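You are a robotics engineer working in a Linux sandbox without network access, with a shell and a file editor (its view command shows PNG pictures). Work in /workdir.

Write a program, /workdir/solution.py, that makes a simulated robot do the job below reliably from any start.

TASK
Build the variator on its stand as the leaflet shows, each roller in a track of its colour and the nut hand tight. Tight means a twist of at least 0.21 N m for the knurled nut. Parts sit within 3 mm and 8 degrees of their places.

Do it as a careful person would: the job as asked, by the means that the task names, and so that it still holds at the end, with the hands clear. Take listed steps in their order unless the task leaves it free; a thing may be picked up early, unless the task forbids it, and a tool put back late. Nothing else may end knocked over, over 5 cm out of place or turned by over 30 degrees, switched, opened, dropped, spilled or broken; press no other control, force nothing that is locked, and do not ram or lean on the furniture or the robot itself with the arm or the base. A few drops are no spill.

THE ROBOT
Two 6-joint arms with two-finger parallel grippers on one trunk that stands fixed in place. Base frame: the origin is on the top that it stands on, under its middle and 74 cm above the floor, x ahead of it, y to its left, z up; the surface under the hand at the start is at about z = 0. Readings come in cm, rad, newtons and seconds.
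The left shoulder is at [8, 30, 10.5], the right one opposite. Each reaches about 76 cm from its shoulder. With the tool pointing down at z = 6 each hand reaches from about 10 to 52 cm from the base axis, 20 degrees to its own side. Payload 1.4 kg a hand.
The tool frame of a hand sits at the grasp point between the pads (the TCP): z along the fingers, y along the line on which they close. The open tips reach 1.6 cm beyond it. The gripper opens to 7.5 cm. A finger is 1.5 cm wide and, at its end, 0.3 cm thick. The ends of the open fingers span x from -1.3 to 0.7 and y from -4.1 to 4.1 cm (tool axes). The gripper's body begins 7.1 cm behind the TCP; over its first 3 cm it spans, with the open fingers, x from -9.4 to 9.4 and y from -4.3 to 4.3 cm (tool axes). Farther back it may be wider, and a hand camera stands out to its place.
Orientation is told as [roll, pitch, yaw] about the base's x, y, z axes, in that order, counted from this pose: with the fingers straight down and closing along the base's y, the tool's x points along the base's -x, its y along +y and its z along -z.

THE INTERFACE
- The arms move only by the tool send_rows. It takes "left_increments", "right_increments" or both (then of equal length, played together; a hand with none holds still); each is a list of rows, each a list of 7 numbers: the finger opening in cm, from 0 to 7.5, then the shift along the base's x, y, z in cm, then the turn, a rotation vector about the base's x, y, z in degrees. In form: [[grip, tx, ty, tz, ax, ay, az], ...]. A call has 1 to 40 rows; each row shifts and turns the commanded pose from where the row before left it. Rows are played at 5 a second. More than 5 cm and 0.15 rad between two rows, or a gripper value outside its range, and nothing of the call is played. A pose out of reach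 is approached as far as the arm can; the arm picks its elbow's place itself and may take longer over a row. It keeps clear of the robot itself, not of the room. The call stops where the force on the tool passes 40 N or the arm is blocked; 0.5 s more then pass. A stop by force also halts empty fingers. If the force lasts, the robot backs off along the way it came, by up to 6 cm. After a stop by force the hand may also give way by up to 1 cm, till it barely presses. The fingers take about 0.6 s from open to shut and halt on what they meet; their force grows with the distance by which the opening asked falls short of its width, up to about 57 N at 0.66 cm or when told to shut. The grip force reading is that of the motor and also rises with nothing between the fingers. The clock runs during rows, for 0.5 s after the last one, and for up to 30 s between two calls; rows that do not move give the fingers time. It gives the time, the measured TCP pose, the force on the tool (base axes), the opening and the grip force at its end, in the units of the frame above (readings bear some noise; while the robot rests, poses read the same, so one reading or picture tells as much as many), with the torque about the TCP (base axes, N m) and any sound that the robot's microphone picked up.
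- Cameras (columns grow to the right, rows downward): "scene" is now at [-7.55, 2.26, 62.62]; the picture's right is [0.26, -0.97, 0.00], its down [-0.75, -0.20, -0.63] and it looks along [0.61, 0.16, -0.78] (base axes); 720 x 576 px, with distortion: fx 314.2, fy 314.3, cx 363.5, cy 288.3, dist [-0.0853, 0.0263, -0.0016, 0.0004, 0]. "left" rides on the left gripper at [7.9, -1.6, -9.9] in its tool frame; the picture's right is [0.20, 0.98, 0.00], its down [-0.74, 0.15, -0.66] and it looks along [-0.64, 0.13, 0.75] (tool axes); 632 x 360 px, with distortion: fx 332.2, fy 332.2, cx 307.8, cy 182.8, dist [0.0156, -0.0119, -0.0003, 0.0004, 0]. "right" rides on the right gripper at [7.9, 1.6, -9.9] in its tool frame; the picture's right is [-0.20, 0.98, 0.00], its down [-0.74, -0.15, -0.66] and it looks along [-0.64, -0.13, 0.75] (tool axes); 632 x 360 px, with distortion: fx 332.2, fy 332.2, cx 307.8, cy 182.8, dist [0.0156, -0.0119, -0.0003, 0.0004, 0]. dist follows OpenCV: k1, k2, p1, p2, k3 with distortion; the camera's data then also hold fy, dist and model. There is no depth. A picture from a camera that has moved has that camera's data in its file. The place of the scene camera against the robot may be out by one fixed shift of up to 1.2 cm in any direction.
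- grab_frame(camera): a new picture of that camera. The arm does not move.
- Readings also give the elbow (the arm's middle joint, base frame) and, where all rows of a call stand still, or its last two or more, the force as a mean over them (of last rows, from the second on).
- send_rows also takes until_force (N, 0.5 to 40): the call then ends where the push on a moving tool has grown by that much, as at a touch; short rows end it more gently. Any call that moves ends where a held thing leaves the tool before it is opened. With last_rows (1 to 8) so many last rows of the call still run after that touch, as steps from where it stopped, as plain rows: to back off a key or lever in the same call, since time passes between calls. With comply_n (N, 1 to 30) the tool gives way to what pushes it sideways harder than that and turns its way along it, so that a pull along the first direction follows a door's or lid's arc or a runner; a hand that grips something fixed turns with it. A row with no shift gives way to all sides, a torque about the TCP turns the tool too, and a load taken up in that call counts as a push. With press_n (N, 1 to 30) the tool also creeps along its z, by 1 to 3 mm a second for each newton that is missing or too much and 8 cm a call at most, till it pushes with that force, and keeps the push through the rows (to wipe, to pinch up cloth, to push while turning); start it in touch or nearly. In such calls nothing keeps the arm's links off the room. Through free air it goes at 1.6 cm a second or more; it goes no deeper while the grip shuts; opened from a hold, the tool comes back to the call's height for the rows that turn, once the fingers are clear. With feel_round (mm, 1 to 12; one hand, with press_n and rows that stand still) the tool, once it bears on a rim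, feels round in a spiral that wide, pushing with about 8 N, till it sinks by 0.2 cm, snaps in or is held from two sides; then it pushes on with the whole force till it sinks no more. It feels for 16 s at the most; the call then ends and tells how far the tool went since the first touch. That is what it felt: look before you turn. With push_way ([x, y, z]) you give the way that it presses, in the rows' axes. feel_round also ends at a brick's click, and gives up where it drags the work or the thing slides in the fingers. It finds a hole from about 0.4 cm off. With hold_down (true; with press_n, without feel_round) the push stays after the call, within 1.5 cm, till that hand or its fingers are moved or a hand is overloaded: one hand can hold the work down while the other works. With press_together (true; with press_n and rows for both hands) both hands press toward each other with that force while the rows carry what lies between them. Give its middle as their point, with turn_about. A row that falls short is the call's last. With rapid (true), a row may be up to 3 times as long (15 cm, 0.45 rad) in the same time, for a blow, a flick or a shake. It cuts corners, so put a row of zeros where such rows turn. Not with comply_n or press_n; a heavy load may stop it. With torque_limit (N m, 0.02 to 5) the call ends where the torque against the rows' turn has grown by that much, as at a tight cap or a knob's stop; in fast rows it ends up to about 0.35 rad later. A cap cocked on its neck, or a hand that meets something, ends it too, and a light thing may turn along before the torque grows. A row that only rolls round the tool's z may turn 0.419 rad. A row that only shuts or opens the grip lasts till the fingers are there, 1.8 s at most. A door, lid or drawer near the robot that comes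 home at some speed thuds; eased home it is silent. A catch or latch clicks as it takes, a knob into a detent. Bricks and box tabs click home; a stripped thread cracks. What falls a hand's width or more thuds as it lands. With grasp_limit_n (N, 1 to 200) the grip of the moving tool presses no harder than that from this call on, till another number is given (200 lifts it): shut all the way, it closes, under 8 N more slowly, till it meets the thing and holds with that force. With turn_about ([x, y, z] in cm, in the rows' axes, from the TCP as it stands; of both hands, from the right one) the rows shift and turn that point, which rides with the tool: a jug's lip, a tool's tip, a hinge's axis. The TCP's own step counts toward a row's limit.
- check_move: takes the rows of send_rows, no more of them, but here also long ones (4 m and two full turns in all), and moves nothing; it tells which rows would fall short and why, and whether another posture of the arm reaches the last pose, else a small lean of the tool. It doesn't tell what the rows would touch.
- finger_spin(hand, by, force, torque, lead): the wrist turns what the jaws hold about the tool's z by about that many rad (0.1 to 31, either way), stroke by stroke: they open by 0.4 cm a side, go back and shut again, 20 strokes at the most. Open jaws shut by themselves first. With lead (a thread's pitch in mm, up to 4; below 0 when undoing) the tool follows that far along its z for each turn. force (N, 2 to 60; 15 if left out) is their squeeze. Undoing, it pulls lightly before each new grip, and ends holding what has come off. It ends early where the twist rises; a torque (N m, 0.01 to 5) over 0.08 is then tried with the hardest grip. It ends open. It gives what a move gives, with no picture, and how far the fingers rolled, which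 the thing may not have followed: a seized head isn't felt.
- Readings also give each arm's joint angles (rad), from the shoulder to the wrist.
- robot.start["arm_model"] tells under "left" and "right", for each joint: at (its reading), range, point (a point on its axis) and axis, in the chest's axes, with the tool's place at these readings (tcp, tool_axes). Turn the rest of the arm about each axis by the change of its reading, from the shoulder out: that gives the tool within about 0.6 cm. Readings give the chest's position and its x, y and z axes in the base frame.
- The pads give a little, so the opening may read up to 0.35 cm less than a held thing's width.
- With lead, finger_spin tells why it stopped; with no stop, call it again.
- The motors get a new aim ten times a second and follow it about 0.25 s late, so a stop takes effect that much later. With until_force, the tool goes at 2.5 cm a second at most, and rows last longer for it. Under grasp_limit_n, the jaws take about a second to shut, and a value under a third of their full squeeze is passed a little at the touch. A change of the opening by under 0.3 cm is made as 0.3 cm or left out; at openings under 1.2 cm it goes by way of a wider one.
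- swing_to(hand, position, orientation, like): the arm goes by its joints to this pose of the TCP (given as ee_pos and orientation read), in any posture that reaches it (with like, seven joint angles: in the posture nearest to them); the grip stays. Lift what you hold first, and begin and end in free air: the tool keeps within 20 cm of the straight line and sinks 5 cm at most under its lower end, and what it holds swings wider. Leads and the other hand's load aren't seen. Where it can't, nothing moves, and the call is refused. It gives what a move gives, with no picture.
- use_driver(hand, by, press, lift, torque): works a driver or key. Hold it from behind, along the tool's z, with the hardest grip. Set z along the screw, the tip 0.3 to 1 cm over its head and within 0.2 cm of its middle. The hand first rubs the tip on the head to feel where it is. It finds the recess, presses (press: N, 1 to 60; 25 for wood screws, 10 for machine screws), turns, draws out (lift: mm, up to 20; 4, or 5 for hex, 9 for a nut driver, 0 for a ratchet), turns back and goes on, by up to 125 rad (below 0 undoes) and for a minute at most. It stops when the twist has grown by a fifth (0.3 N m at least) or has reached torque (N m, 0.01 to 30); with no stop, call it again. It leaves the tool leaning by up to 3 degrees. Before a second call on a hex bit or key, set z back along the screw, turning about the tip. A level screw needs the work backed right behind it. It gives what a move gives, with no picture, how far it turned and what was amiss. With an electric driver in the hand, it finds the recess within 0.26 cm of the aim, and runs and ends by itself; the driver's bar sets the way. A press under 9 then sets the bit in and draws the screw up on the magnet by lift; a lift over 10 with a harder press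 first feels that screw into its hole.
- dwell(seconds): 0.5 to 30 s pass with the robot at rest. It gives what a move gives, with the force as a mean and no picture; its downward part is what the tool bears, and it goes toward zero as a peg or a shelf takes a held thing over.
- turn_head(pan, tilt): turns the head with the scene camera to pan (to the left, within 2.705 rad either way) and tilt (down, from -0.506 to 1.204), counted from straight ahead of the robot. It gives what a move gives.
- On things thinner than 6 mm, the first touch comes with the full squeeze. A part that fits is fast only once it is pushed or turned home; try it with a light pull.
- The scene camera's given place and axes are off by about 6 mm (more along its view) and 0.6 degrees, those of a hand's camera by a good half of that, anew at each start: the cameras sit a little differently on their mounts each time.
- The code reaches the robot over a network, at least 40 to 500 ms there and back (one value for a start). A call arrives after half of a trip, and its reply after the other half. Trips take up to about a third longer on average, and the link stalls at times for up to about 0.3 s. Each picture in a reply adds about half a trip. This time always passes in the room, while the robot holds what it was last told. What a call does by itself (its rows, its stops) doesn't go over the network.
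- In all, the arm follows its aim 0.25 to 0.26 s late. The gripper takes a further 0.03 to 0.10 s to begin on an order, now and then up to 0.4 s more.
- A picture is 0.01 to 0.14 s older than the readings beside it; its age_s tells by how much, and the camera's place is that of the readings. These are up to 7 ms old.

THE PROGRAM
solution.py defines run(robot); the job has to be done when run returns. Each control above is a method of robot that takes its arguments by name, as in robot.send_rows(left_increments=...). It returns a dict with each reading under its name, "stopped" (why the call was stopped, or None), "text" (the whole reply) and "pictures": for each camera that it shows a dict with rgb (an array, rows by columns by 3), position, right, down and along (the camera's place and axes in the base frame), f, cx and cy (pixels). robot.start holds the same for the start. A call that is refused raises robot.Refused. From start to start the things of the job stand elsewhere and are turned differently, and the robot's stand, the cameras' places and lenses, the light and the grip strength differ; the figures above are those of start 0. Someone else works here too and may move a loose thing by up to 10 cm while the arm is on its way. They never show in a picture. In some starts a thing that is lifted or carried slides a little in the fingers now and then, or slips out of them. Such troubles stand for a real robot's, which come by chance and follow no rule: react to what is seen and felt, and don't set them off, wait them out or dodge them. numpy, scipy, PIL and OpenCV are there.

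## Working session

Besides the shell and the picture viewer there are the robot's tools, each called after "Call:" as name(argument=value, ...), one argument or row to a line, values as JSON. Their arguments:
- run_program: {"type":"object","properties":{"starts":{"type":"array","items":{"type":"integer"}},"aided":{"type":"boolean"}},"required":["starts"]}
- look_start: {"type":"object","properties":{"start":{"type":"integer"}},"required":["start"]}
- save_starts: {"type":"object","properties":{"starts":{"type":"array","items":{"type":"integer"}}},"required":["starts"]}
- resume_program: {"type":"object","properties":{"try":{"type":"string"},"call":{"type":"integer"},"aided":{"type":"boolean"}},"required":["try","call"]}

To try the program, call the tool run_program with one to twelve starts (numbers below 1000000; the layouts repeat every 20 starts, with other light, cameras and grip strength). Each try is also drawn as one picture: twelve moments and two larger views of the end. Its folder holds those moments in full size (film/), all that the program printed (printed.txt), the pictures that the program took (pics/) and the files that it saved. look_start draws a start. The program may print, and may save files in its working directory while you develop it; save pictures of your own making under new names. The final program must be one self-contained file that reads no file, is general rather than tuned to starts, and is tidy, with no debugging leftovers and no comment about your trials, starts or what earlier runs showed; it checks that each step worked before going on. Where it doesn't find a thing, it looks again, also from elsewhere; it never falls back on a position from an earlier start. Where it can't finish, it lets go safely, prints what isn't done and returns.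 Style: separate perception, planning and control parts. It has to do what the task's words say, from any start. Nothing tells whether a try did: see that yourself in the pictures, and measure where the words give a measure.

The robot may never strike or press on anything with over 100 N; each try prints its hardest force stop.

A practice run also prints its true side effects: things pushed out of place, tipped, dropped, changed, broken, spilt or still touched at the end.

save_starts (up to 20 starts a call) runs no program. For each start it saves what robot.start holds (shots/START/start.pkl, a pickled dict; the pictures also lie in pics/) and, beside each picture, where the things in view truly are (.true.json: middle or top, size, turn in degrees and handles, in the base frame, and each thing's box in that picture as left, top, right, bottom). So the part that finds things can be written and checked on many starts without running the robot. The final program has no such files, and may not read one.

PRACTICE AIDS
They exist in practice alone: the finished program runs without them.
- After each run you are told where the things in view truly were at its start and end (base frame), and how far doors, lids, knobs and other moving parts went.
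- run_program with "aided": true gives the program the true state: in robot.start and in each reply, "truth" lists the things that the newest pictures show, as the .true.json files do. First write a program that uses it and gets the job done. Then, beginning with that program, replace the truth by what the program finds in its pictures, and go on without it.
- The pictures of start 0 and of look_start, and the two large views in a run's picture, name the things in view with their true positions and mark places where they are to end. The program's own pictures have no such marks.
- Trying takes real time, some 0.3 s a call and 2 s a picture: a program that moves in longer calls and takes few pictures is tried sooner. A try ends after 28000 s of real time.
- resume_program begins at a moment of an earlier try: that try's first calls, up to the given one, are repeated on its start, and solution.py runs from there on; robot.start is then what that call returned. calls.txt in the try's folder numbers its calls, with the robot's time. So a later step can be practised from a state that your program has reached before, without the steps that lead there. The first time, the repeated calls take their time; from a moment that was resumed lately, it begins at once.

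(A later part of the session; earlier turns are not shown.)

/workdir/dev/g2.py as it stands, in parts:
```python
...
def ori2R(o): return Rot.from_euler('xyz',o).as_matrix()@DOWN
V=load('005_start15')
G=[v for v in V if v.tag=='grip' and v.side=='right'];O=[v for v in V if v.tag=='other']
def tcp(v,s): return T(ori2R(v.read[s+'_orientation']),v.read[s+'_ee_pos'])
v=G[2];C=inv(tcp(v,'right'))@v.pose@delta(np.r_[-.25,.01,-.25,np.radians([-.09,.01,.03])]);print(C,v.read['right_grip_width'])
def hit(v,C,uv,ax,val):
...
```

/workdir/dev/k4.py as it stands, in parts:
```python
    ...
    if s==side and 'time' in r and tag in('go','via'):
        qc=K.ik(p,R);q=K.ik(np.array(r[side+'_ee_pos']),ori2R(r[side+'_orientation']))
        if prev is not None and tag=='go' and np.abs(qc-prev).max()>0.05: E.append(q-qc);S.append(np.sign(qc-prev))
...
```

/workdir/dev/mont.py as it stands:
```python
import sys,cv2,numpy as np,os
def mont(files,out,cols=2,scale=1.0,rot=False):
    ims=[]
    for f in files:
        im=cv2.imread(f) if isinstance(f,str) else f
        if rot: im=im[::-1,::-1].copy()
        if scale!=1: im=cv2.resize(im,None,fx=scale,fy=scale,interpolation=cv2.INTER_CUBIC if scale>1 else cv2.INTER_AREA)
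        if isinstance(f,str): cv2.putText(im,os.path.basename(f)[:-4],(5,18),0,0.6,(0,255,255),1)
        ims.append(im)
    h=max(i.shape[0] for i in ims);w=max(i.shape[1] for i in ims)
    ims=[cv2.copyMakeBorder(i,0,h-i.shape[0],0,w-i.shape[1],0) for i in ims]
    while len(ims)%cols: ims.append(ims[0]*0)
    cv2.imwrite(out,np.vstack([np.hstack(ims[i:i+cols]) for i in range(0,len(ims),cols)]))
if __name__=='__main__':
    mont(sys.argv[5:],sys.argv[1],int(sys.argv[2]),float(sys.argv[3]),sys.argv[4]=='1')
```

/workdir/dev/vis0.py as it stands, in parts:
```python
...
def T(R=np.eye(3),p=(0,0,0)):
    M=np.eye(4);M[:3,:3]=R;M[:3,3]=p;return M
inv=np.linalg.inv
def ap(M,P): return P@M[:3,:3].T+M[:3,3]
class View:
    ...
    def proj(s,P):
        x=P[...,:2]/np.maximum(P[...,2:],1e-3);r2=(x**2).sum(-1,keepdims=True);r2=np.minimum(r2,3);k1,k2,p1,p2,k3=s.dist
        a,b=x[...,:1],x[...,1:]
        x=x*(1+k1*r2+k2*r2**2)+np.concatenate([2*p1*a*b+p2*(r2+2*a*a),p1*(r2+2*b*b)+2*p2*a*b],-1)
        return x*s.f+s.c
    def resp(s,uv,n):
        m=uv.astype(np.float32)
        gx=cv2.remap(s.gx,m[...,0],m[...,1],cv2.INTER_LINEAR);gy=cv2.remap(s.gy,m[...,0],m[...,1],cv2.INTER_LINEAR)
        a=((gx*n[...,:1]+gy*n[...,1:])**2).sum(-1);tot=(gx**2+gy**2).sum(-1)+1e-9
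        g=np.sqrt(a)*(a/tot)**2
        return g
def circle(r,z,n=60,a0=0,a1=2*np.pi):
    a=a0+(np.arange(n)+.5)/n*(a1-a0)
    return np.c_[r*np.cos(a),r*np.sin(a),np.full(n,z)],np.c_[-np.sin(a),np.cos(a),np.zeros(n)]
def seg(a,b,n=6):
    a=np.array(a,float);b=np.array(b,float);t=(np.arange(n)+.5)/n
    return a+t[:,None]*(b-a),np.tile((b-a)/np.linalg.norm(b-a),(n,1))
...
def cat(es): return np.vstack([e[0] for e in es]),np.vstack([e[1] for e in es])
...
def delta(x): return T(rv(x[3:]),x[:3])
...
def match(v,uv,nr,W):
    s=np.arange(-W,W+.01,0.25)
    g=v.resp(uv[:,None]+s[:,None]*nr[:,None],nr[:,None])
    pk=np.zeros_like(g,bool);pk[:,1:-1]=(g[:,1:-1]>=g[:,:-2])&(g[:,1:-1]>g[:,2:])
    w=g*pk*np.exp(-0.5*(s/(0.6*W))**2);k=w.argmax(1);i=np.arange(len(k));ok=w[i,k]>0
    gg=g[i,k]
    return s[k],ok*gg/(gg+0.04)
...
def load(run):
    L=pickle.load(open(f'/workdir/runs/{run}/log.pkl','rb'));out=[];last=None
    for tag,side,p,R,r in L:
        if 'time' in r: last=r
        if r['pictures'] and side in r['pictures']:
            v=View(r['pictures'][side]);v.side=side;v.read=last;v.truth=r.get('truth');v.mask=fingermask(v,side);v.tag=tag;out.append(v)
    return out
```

View /workdir/tmp/m.png

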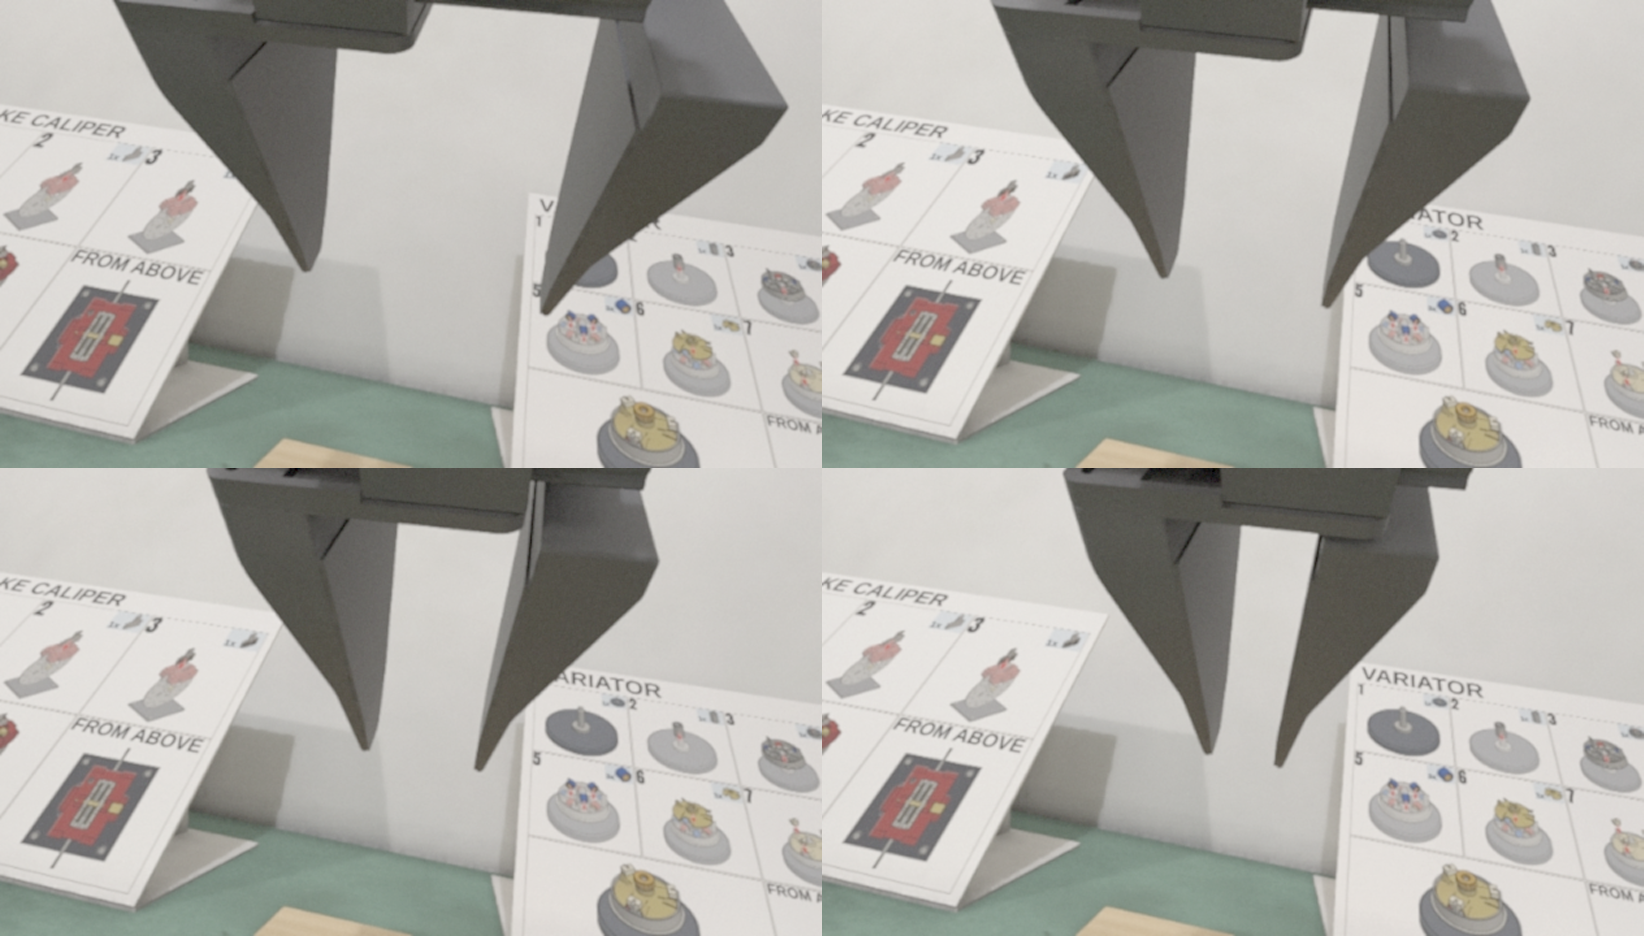

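```bash
cd /workdir/dev && cat > g3.py <<'E'
from vis0 import *
from mont import mont
DOWN=np.diag([-1.,1,-1])
def ori2R(o): return Rot.from_euler('xyz',o).as_matrix()@DOWN
def tcp(r,s): return T(ori2R(r[s+'_orientation']),r[s+'_ee_pos'])
V=[]
for v in load('005_start15'):
    if v.tag=='grip' and v.read[v.side+'_grip_width']>1:
        v.grp=(15,v.side);v.g=v.read[v.side+'_grip_width'];v.C=inv(tcp(v.read,v.side))@v.pose;v.w=3;V.append(v)
for s in range(20):
    st=pickle.load(open(f'../shots/{s}/start.pkl','rb'))
    for side in('left','right'):
        v=View(st['pictures'][side]);v.side=side;v.grp=(s,side);v.g=st[side+'_grip_width'];v.C=inv(tcp(st,side))@v.pose;v.w=1;V.append(v)
print(np.array([v.C[:3,3] for v in V if v.side=='left']).std(0))
prm=dict(tx=0.72,tz=1.3,ty=0.22,kx=0.95,ky=0.72,kz=-1.26,sx=1.3,sy=2.7,sz=-4.6,fx=-0.4,fz=1.42,f1x=-1.17,f2x=-2.2,f3x=-4.0,nx=1.25)
def edges(p,g,eye):
    q=type('p',(),p);es=[]
    for s in(1,-1):
        def P(x,y,z): return np.array([x,s*(y+g/2),z])
        t0,t1,k,sh=P(q.tx,0,q.tz),P(q.tx,q.ty,q.tz),P(q.kx,q.ky,q.kz),P(q.sx,q.sy,q.sz)
        es+=[seg(t1*.95+k*.05,k*.92+t1*.08,14),seg(k*.95+sh*.05,sh*.95+k*.05,24),seg(t0*.8+t1*.2,t1*.8+t0*.2,3)]
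        ins=g/2-s*eye[1]
        if ins>0.6:
            f0,f1,f2,f3=P(q.fx,0,q.fz),P(q.f1x,0,.23),P(q.f2x,0,-1.4),P(q.f3x,0,-4.15)
            es+=[seg(t0*.8+f0*.2,f0*.8+t0*.2,4),seg(f0*.9+f1*.1,f1,6),seg(f1,f2,8),seg(f2,f3,14)]
        if ins<-0.1 or ins>2: es+=[seg(t0,P(q.nx,0,-3.5),20)]
    return cat(es)
grps=sorted({v.grp for v in V});D={g:np.eye(4) for g in grps}
D[(15,'right')]=delta(np.r_[-.25,.01,-.25,0,0,0])
def uvn(v,p,C):
    P,Tn=edges(p,v.g,v.C[:3,3]);M=inv(C);uv=v.proj(ap(M,P));t=v.proj(ap(M,P+.01*Tn))-uv;t/=np.linalg.norm(t,axis=1)[:,None]
    return uv,np.c_[-t[:,1],t[:,0]]
rng=np.random.default_rng(0)
def search():
  for g in grps:
    vs=[v for v in V if v.grp==g];x=np.zeros(3);sig=.3
    for it in range(10):
        X=x+rng.normal(size=(600 if it==0 else 150,3))*sig;X[0]=x;sc=0
        for v in vs:
            P,_=edges(prm,v.g,v.C[:3,3]);uv,nr=uvn(v,prm,v.C)
            gg=v.resp(v.proj(ap(inv(v.C),P)[None]-X[:,None]),nr[None]);sc=sc+(gg/(gg+.08)).mean(1)
        x=X[sc.argmax()];sig*=.7
    D[g]=delta(np.r_[x,0,0,0])
search()
free=list(prm);nf=len(free);n=6*len(grps)+nf
for W in (5,4,3,3,2,2,2):
    B=[]
    for v in V:
        C=v.C@D[v.grp];uv,nr=uvn(v,prm,C);d,w=match(v,uv,nr,W)
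        J=[((uvn(v,prm,C@delta(np.eye(6)[k]*1e-4))[0]-uv)*nr).sum(1)/1e-4 for k in range(6)]+[((uvn(v,{**prm,k:prm[k]+1e-4},C)[0]-uv)*nr).sum(1)/1e-4 for k in free]
        i=grps.index(v.grp);B.append((np.r_[6*i:6*i+6,n-nf:n],np.stack(J,1),d,w*v.w))
    x=np.zeros(n);pw=np.r_[np.tile(np.r_[[1/.2**2]*3,[1/.005**2]*3],len(grps)),[1/.3**2]*nf]
    cur=np.r_[np.concatenate([np.r_[D[g][:3,3],Rot.from_matrix(D[g][:3,:3]).as_rotvec()] for g in grps]),np.zeros(nf)]
    for _ in range(5):
        A=np.diag(pw);b=-pw*cur;rs=[]
        for idx,J,d,w in B:
            r=d-J@x[idx];ww=w/(1+(r/(W/4))**2)/.5**2;A[np.ix_(idx,idx)]+=J.T@(J*ww[:,None]);b[idx]+=J.T@(ww*d);rs.append(np.median(np.abs(r[w>.3])))
        x=np.linalg.solve(A,b)
    for i,g in enumerate(grps): D[g]=D[g]@delta(x[6*i:6*i+6])
    for k,dx in zip(free,x[n-nf:]): prm[k]+=dx
    print(W,np.median(rs),np.max(rs),{k:round(float(x),3) for k,x in prm.items()})
for side in('left','right'):
    a=np.array([np.r_[D[g][:3,3],np.degrees(Rot.from_matrix(D[g][:3,:3]).as_rotvec())] for g in grps if g[1]==side]);print(a.mean(0),a.std(0),a[15],a[13])
ims=[]
for v in [V[0],V[2],V[3],V[6],V[10],V[21]]:
    uv,_=uvn(v,prm,v.C@D[v.grp]);im=cv2.resize((255*(v.rgb[...,::-1]/255.)**.5).astype(np.uint8),None,fx=2,fy=2,interpolation=cv2.INTER_CUBIC)
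    for p in uv: cv2.circle(im,tuple(np.round(((p+.5)*2-.5)*16).astype(int)),18,(255,0,255),-1,cv2.LINE_AA,4)
    ims.append(im[180:,100:1200])
mont(ims,'../tmp/m.png',2,.8,True)
E
time python g3.py
```

```text
[0.05 0.06 0.02]
5 0.40608560514371994 1.0063310288913438 {'tx': 0.545, 'tz': 1.529, 'ty': 0.291, 'kx': 0.813, 'ky': 0.542, 'kz': -1.095, 'sx': 1.384, 'sy': 2.484, 'sz': -4.718, 'fx': -0.452, 'fz': 1.428, 'f1x': -1.538, 'f2x': -2.671, 'f3x': -4.437, 'nx': 0.982}
4 0.3890172671387857 0.8781538648387782 {'tx': 0.531, 'tz': 1.581, 'ty': 0.289, 'kx': 0.826, 'ky': 0.588, 'kz': -1.356, 'sx': 1.4, 'sy': 2.503, 'sz': -4.703, 'fx': -0.498, 'fz': 1.451, 'f1x': -1.611, 'f2x': -2.689, 'f3x': -4.444, 'nx': 0.966}
3 0.340069377297685 0.8403358308587893 {'tx': 0.534, 'tz': 1.59, 'ty': 0.288, 'kx': 0.832, 'ky': 0.6, 'kz': -1.439, 'sx': 1.359, 'sy': 2.57, 'sz': -4.671, 'fx': -0.492, 'fz': 1.469, 'f1x': -1.607, 'f2x': -2.69, 'f3x': -4.44, 'nx': 0.965}
3 0.3172959072244545 0.803834764343987 {'tx': 0.536, 'tz': 1.59, 'ty': 0.287, 'kx': 0.835, 'ky': 0.619, 'kz': -1.556, 'sx': 1.332, 'sy': 2.626, 'sz': -4.641, 'fx': -0.49, 'fz': 1.47, 'f1x': -1.605, 'f2x': -2.688, 'f3x': -4.439, 'nx': 0.965}
2 0.3057167143721742 0.671210259502984 {'tx': 0.539, 'tz': 1.588, 'ty': 0.287, 'kx': 0.861, 'ky': 0.614, 'kz': -1.643, 'sx': 1.286, 'sy': 2.684, 'sz': -4.61, 'fx': -0.487, 'fz': 1.459, 'f1x': -1.594, 'f2x': -2.676, 'f3x': -4.432, 'nx': 0.962}
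2 0.2861162563765084 0.7346492784092924 {'tx': 0.538, 'tz': 1.595, 'ty': 0.287, 'kx': 0.876, 'ky': 0.618, 'kz': -1.728, 'sx': 1.256, 'sy': 2.738, 'sz': -4.576, 'fx': -0.486, 'fz': 1.458, 'f1x': -1.594, 'f2x': -2.675, 'f3x': -4.431, 'nx': 0.962}
2 0.2791661840731881 0.7153776441509874 {'tx': 0.538, 'tz': 1.599, 'ty': 0.286, 'kx': 0.884, 'ky': 0.625, 'kz': -1.802, 'sx': 1.221, 'sy': 2.791, 'sz': -4.541, 'fx': -0.489, 'fz': 1.457, 'f1x': -1.593, 'f2x': -2.675, 'f3x': -4.43, 'nx': 0.961}
[ 0.09 -0.13  0.09  0.16 -0.4  -0.7 ] [0.2  0.25 0.43 0.34 0.17 0.23] [ 0.23  0.31 -0.16  1.44 -0.2  -0.73] [-0.36 -0.07  0.45  0.18 -0.72 -0.94]
[-0.11  0.14 -0.03  0.15  0.25  0.73] [0.15 0.22 0.36 0.33 0.18 0.15] [-0.19  0.33 -0.13  1.43 -0.25  0.39] [-0.18 -0.26  0.25  0.13  0.08  0.78]
real	0m11.537s
user	0m10.872s
sys	0m0.890s
```

View /workdir/tmp/m.png

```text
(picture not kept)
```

```bash
cd /workdir/dev && cat > g4.py <<'E'
from vis0 import *
DOWN=np.diag([-1.,1,-1])
def ori2R(o): return Rot.from_euler('xyz',o).as_matrix()@DOWN
def tcp(r,s): return T(ori2R(r[s+'_orientation']),r[s+'_ee_pos'])
G=[v for v in load('005_start15') if v.tag=='grip' and v.side=='left']
def tri(obs):
    A=[];b=[]
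    for k,(x,y),s in obs:
        v=G[k];C=inv(tcp(v.read,'left'))@v.pose;g=v.read['left_grip_width']
        uv=np.array([631-(x%822)/1.3,359-(y%468)/1.3]);d=C[:3,:3]@np.r_[(uv-v.c)/v.f,1];d/=np.linalg.norm(d)
        Pm=np.eye(3)-np.outer(d,d);A.append(Pm@np.diag([1,s,1.]));b.append(Pm@(C[:3,3]-[0,s*g/2,0]))
    return np.linalg.lstsq(np.vstack(A),np.concatenate(b),rcond=None)[0]
print('shoulder',tri([(0,(764,143),-1),(1,(1508,137),-1),(2,(642,598),-1),(3,(1424,594),-1),(0,(158,88),1),(1,(1032,92),1),(2,(240,562),1),(3,(1097,571),1)]))
print('top outer',tri([(0,(788,105),-1),(1,(1530,98),-1),(2,(658,561),-1),(3,(1438,558),-1)]))
print('top inner',tri([(0,(660,97),-1),(1,(1410,93),-1),(2,(542,558),-1),(3,(1325,556),-1)]))
print('knee',tri([(0,(588,262),-1),(1,(1362,256),-1),(2,(511,722),-1),(3,(1305,718),-1),(0,(272,222),1),(1,(1134,222),1),(2,(340,695),1),(3,(1183,696),1)]))
print('tip',tri([(0,(546,315),-1),(1,(1327,307),-1),(2,(479,771),-1),(3,(1279,767),-1),(0,(307,271),1),(1,(1165,277),1),(2,(366,750),1),(3,(1209,754),1)]))
E
python g4.py
```

```text
shoulder [-0.65  3.05 -4.32]
top outer [ 0.41  2.68 -5.98]
top inner [ 0.35  0.73 -5.79]
knee [-0.29  0.96 -0.11]
tip [-0.2   0.35  2.63]
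```

```bash
cd /workdir/dev && cat >> g4.py <<'E'
v=G[0];print(v.f,v.c,v.dist,inv(tcp(v.read,'left'))@v.pose,[g.read['left_grip_width'] for g in G])
for s in range(0,20,3):
    st=pickle.load(open(f'../shots/{s}/start.pkl','rb'));v=View(st['pictures']['left']);print(s,v.f,v.c,v.dist,(inv(tcp(st,'left'))@v.pose)[:3,3])
E
python g4.py; sed -i 's/sx=1.3,sy=2.7,sz=-4.6/sx=0.0,sy=2.8,sz=-4.8/; s/kx=0.95,ky=0.72,kz=-1.26/kx=0.4,ky=0.8,kz=-.9/' g3.py; python g3.py
```

```text
shoulder [-0.65  3.05 -4.32]
top outer [ 0.41  2.68 -5.98]
top inner [ 0.35  0.73 -5.79]
knee [-0.29  0.96 -0.11]
tip [-0.2   0.35  2.63]
[332.2 332.2] [307.8 182.8] [ 0.02 -0.01 -0.    0.    0.  ] [[  0.2   -0.74  -0.64   7.82]
 [  0.98   0.15   0.14  -1.71]
 [ -0.    -0.66   0.75 -10.08]
 [  0.     0.     0.     1.  ]] [7.5, 5.0, 3.4, 1.99, 0.0]
0 [332.2 332.2] [307.8 182.8] [ 0.02 -0.01 -0.    0.    0.  ] [  7.86  -1.59 -10.09]
3 [332.2 332.2] [307.8 182.8] [ 0.02 -0.01 -0.    0.    0.  ] [  7.93  -1.57 -10.05]
6 [332.2 332.2] [307.8 182.8] [ 0.02 -0.01 -0.    0.    0.  ] [  7.96  -1.67 -10.09]
9 [332.2 332.2] [307.8 182.8] [ 0.02 -0.01 -0.    0.    0.  ] [  7.91  -1.6  -10.05]
12 [332.2 332.2] [307.8 182.8] [ 0.02 -0.01 -0.    0.    0.  ] [  7.9   -1.55 -10.04]
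15 [332.2 332.2] [307.8 182.8] [ 0.02 -0.01 -0.    0.    0.  ] [  7.97  -1.69 -10.06]
18 [332.2 332.2] [307.8 182.8] [ 0.02 -0.01 -0.    0.    0.  ] [  7.86  -1.68 -10.06]
[0.05 0.06 0.02]
5 0.3392804706361059 1.2098255353638017 {'tx': 0.591, 'tz': 1.456, 'ty': 0.267, 'kx': 0.616, 'ky': 0.722, 'kz': -1.272, 'sx': 0.672, 'sy': 2.262, 'sz': -5.142, 'fx': -0.402, 'fz': 1.422, 'f1x': -1.482, 'f2x': -2.605, 'f3x': -4.148, 'nx': 1.104}
4 0.37517563861128556 1.3455735223486702 {'tx': 0.559, 'tz': 1.547, 'ty': 0.284, 'kx': 0.665, 'ky': 0.707, 'kz': -1.292, 'sx': 0.627, 'sy': 2.324, 'sz': -5.115, 'fx': -0.486, 'fz': 1.411, 'f1x': -1.569, 'f2x': -2.687, 'f3x': -4.187, 'nx': 1.076}
3 0.35885595131474746 0.9775829649040718 {'tx': 0.537, 'tz': 1.561, 'ty': 0.287, 'kx': 0.652, 'ky': 0.706, 'kz': -1.276, 'sx': 0.611, 'sy': 2.332, 'sz': -5.108, 'fx': -0.521, 'fz': 1.401, 'f1x': -1.582, 'f2x': -2.713, 'f3x': -4.089, 'nx': 1.058}
3 0.30597096749800745 1.025773393290686 {'tx': 0.527, 'tz': 1.579, 'ty': 0.286, 'kx': 0.64, 'ky': 0.707, 'kz': -1.252, 'sx': 0.601, 'sy': 2.342, 'sz': -5.101, 'fx': -0.526, 'fz': 1.426, 'f1x': -1.608, 'f2x': -2.735, 'f3x': -4.001, 'nx': 1.042}
2 0.2900410894576664 0.7212705700162292 {'tx': 0.526, 'tz': 1.537, 'ty': 0.284, 'kx': 0.613, 'ky': 0.716, 'kz': -1.258, 'sx': 0.575, 'sy': 2.352, 'sz': -5.095, 'fx': -0.53, 'fz': 1.394, 'f1x': -1.594, 'f2x': -2.702, 'f3x': -3.881, 'nx': 1.034}
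2 0.2727217590264652 0.7259835664856025 {'tx': 0.525, 'tz': 1.531, 'ty': 0.283, 'kx': 0.607, 'ky': 0.72, 'kz': -1.262, 'sx': 0.57, 'sy': 2.354, 'sz': -5.093, 'fx': -0.521, 'fz': 1.397, 'f1x': -1.608, 'f2x': -2.686, 'f3x': -3.837, 'nx': 1.033}
2 0.25921784883082377 0.7393183317757321 {'tx': 0.525, 'tz': 1.528, 'ty': 0.283, 'kx': 0.607, 'ky': 0.72, 'kz': -1.266, 'sx': 0.566, 'sy': 2.355, 'sz': -5.091, 'fx': -0.52, 'fz': 1.394, 'f1x': -1.614, 'f2x': -2.674, 'f3x': -3.827, 'nx': 1.029}
[ 0.   -0.16  0.09 -0.07 -0.05 -0.14] [0.21 0.29 0.44 0.28 0.41 0.19] [ 0.17  0.06 -0.2   0.21  0.02 -0.37] [-0.29 -0.3   0.47 -0.67 -0.91 -0.36]
[-0.04  0.16 -0.07  0.1  -0.03  0.08] [0.14 0.24 0.4  0.2  0.23 0.16] [-0.15  0.01 -0.15 -0.04 -0.39  0.2 ] [-0.09 -0.2   0.25  0.26 -0.24  0.06]
```

View /workdir/tmp/m.png

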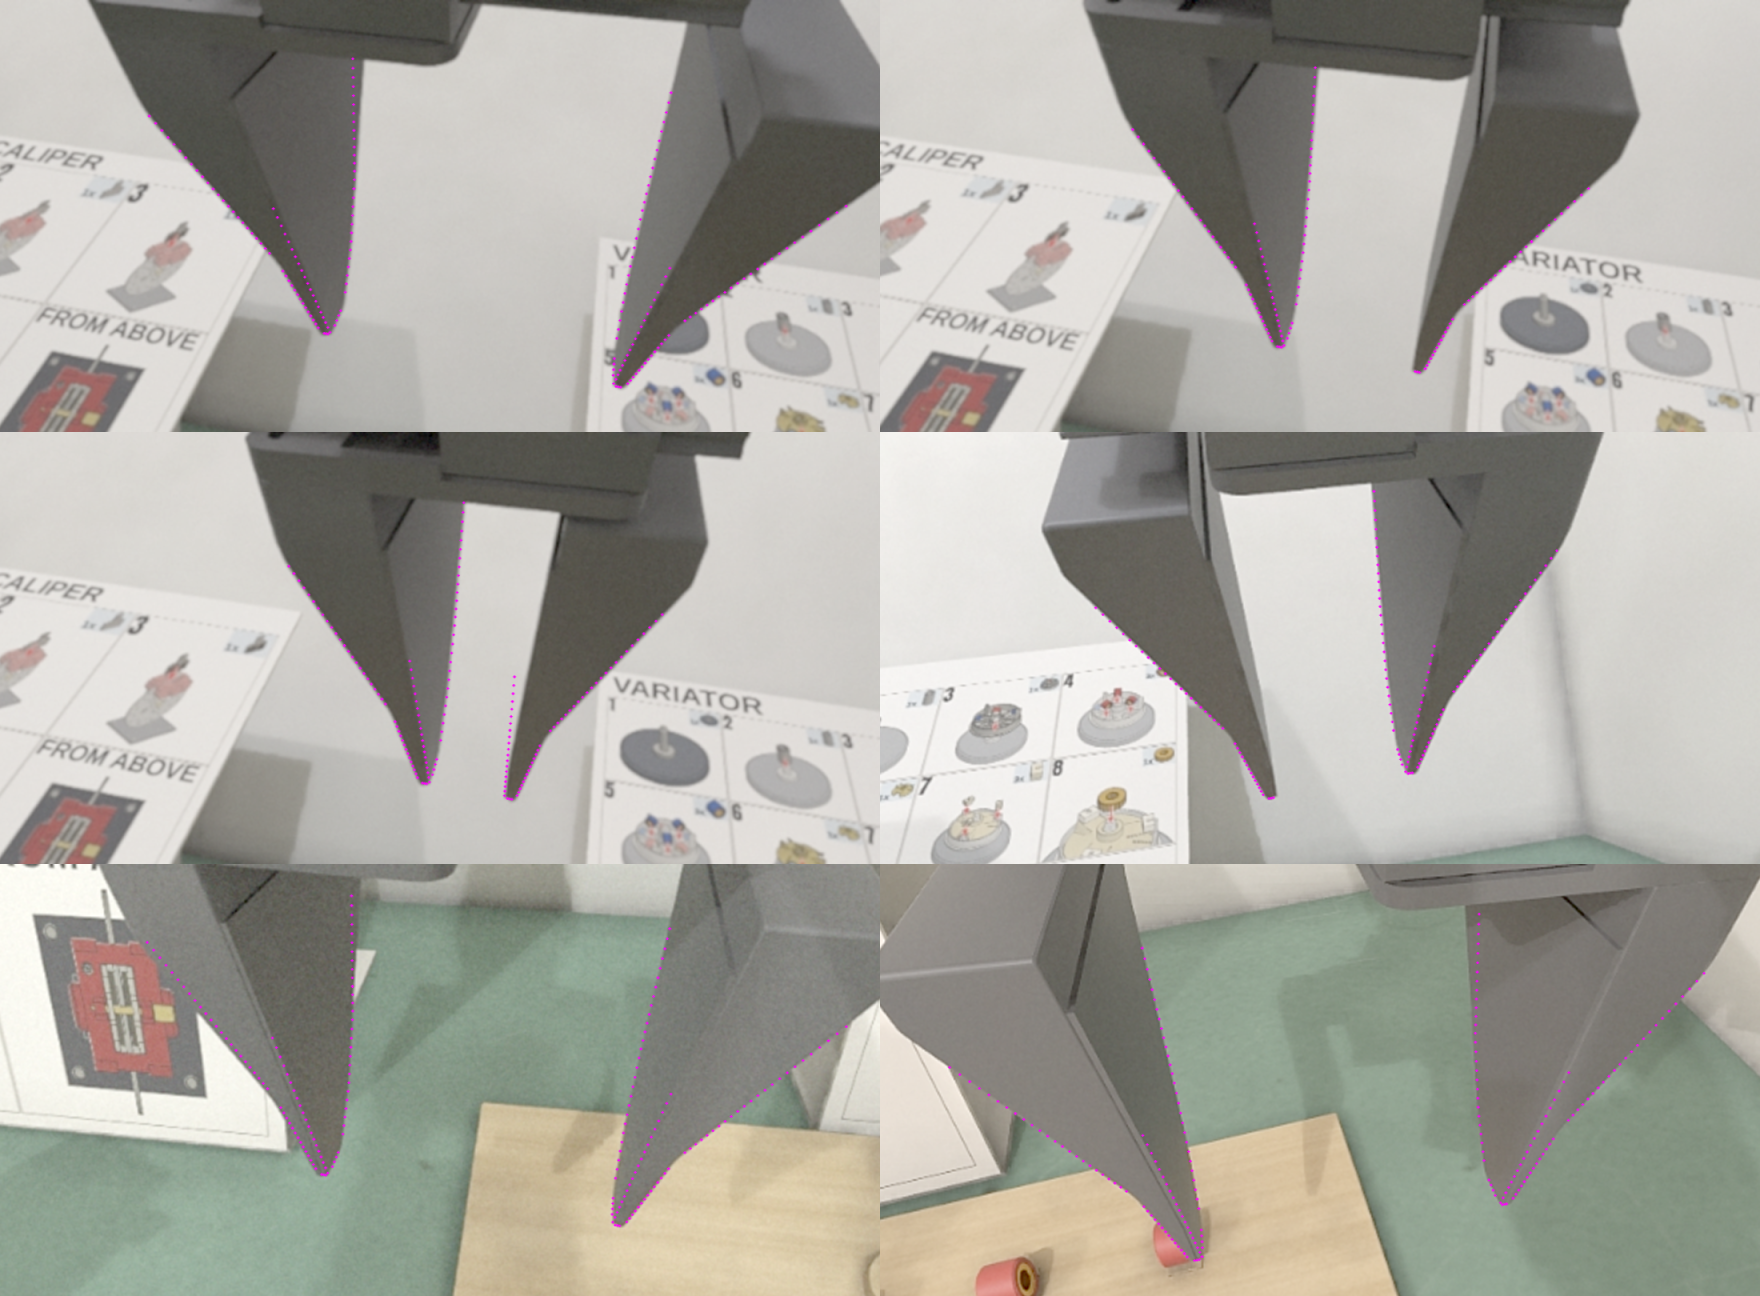

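```bash
cd /workdir/dev && python - <<'E'
s=open('g3.py').read()
s=s.replace("prm=dict(tx=0.72,tz=1.3,ty=0.22,kx=0.4,ky=0.8,kz=-.9,sx=0.0,sy=2.8,sz=-4.8,fx=-0.4,fz=1.42,f1x=-1.17,f2x=-2.2,f3x=-4.0,nx=1.25)",
"prm=dict(tx=0.55,tz=1.5,ty=0.28,kx=0.6,ky=0.72,kz=-1.26,sx=0.57,sy=2.35,sz=-5.1,fx=-0.5,fz=1.45,f1x=-1.6,f2x=-2.68,f3x=-4.43,nx=.6,t0=0,f0y=0,f1y=0,f2y=0,f3y=0,ny=0.1,f1z=.23)")
s=s.replace("P(q.tx,0,q.tz)","P(q.tx,q.t0,q.tz)").replace("P(q.fx,0,q.fz),P(q.f1x,0,.23),P(q.f2x,0,-1.4),P(q.f3x,0,-4.15)","P(q.fx,q.f0y,q.fz),P(q.f1x,q.f1y,q.f1z),P(q.f2x,q.f2y,-1.4),P(q.f3x,q.f3y,-4.15)").replace("P(q.nx,0,-3.5)","P(q.nx,q.ny,-3.5)")
s=s.replace("(5,4,3,3,2,2,2)","(5,5,5,4,4,4,3,3,3,2,2,2)").replace("if ins<-0.1 or ins>2","if ins<-0.3")
open('g3.py','w').write(s)
E
python g3.py | tail -5
```

```text
2 0.2319166179914922 0.5196209531808885 {'tx': 0.548, 'tz': 1.505, 'ty': 0.277, 'kx': 0.563, 'ky': 0.749, 'kz': -1.2, 'sx': 0.562, 'sy': 2.378, 'sz': -5.081, 'fx': -0.584, 'fz': 1.55, 'f1x': -1.827, 'f2x': -3.234, 'f3x': -5.7, 'nx': -0.424, 't0': 0.008, 'f0y': 0.035, 'f1y': 0.027, 'f2y': 0.127, 'f3y': 0.292, 'ny': 0.22, 'f1z': 0.126}
2 0.23285603517029796 0.49429300564911455 {'tx': 0.549, 'tz': 1.502, 'ty': 0.277, 'kx': 0.564, 'ky': 0.748, 'kz': -1.199, 'sx': 0.563, 'sy': 2.377, 'sz': -5.081, 'fx': -0.572, 'fz': 1.546, 'f1x': -1.821, 'f2x': -3.227, 'f3x': -5.711, 'nx': -0.506, 't0': 0.007, 'f0y': 0.034, 'f1y': 0.026, 'f2y': 0.125, 'f3y': 0.295, 'ny': 0.222, 'f1z': 0.125}
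2 0.23766196263328565 0.5136061970471835 {'tx': 0.548, 'tz': 1.504, 'ty': 0.278, 'kx': 0.564, 'ky': 0.748, 'kz': -1.2, 'sx': 0.565, 'sy': 2.375, 'sz': -5.082, 'fx': -0.577, 'fz': 1.551, 'f1x': -1.826, 'f2x': -3.229, 'f3x': -5.699, 'nx': -0.562, 't0': 0.009, 'f0y': 0.034, 'f1y': 0.027, 'f2y': 0.126, 'f3y': 0.292, 'ny': 0.217, 'f1z': 0.124}
[-0.02 -0.14  0.1   0.02 -0.01  0.  ] [0.22 0.25 0.44 0.15 0.17 0.23] [ 0.19  0.02 -0.2   0.12 -0.1  -0.34] [-0.49 -0.15  0.52 -0.09 -0.21  0.12]
[-0.04  0.14 -0.08 -0.    0.01  0.06] [0.15 0.24 0.42 0.15 0.2  0.18] [-0.17 -0.02 -0.17 -0.14 -0.28  0.18] [-0.06 -0.25  0.25  0.09 -0.33  0.12]
```

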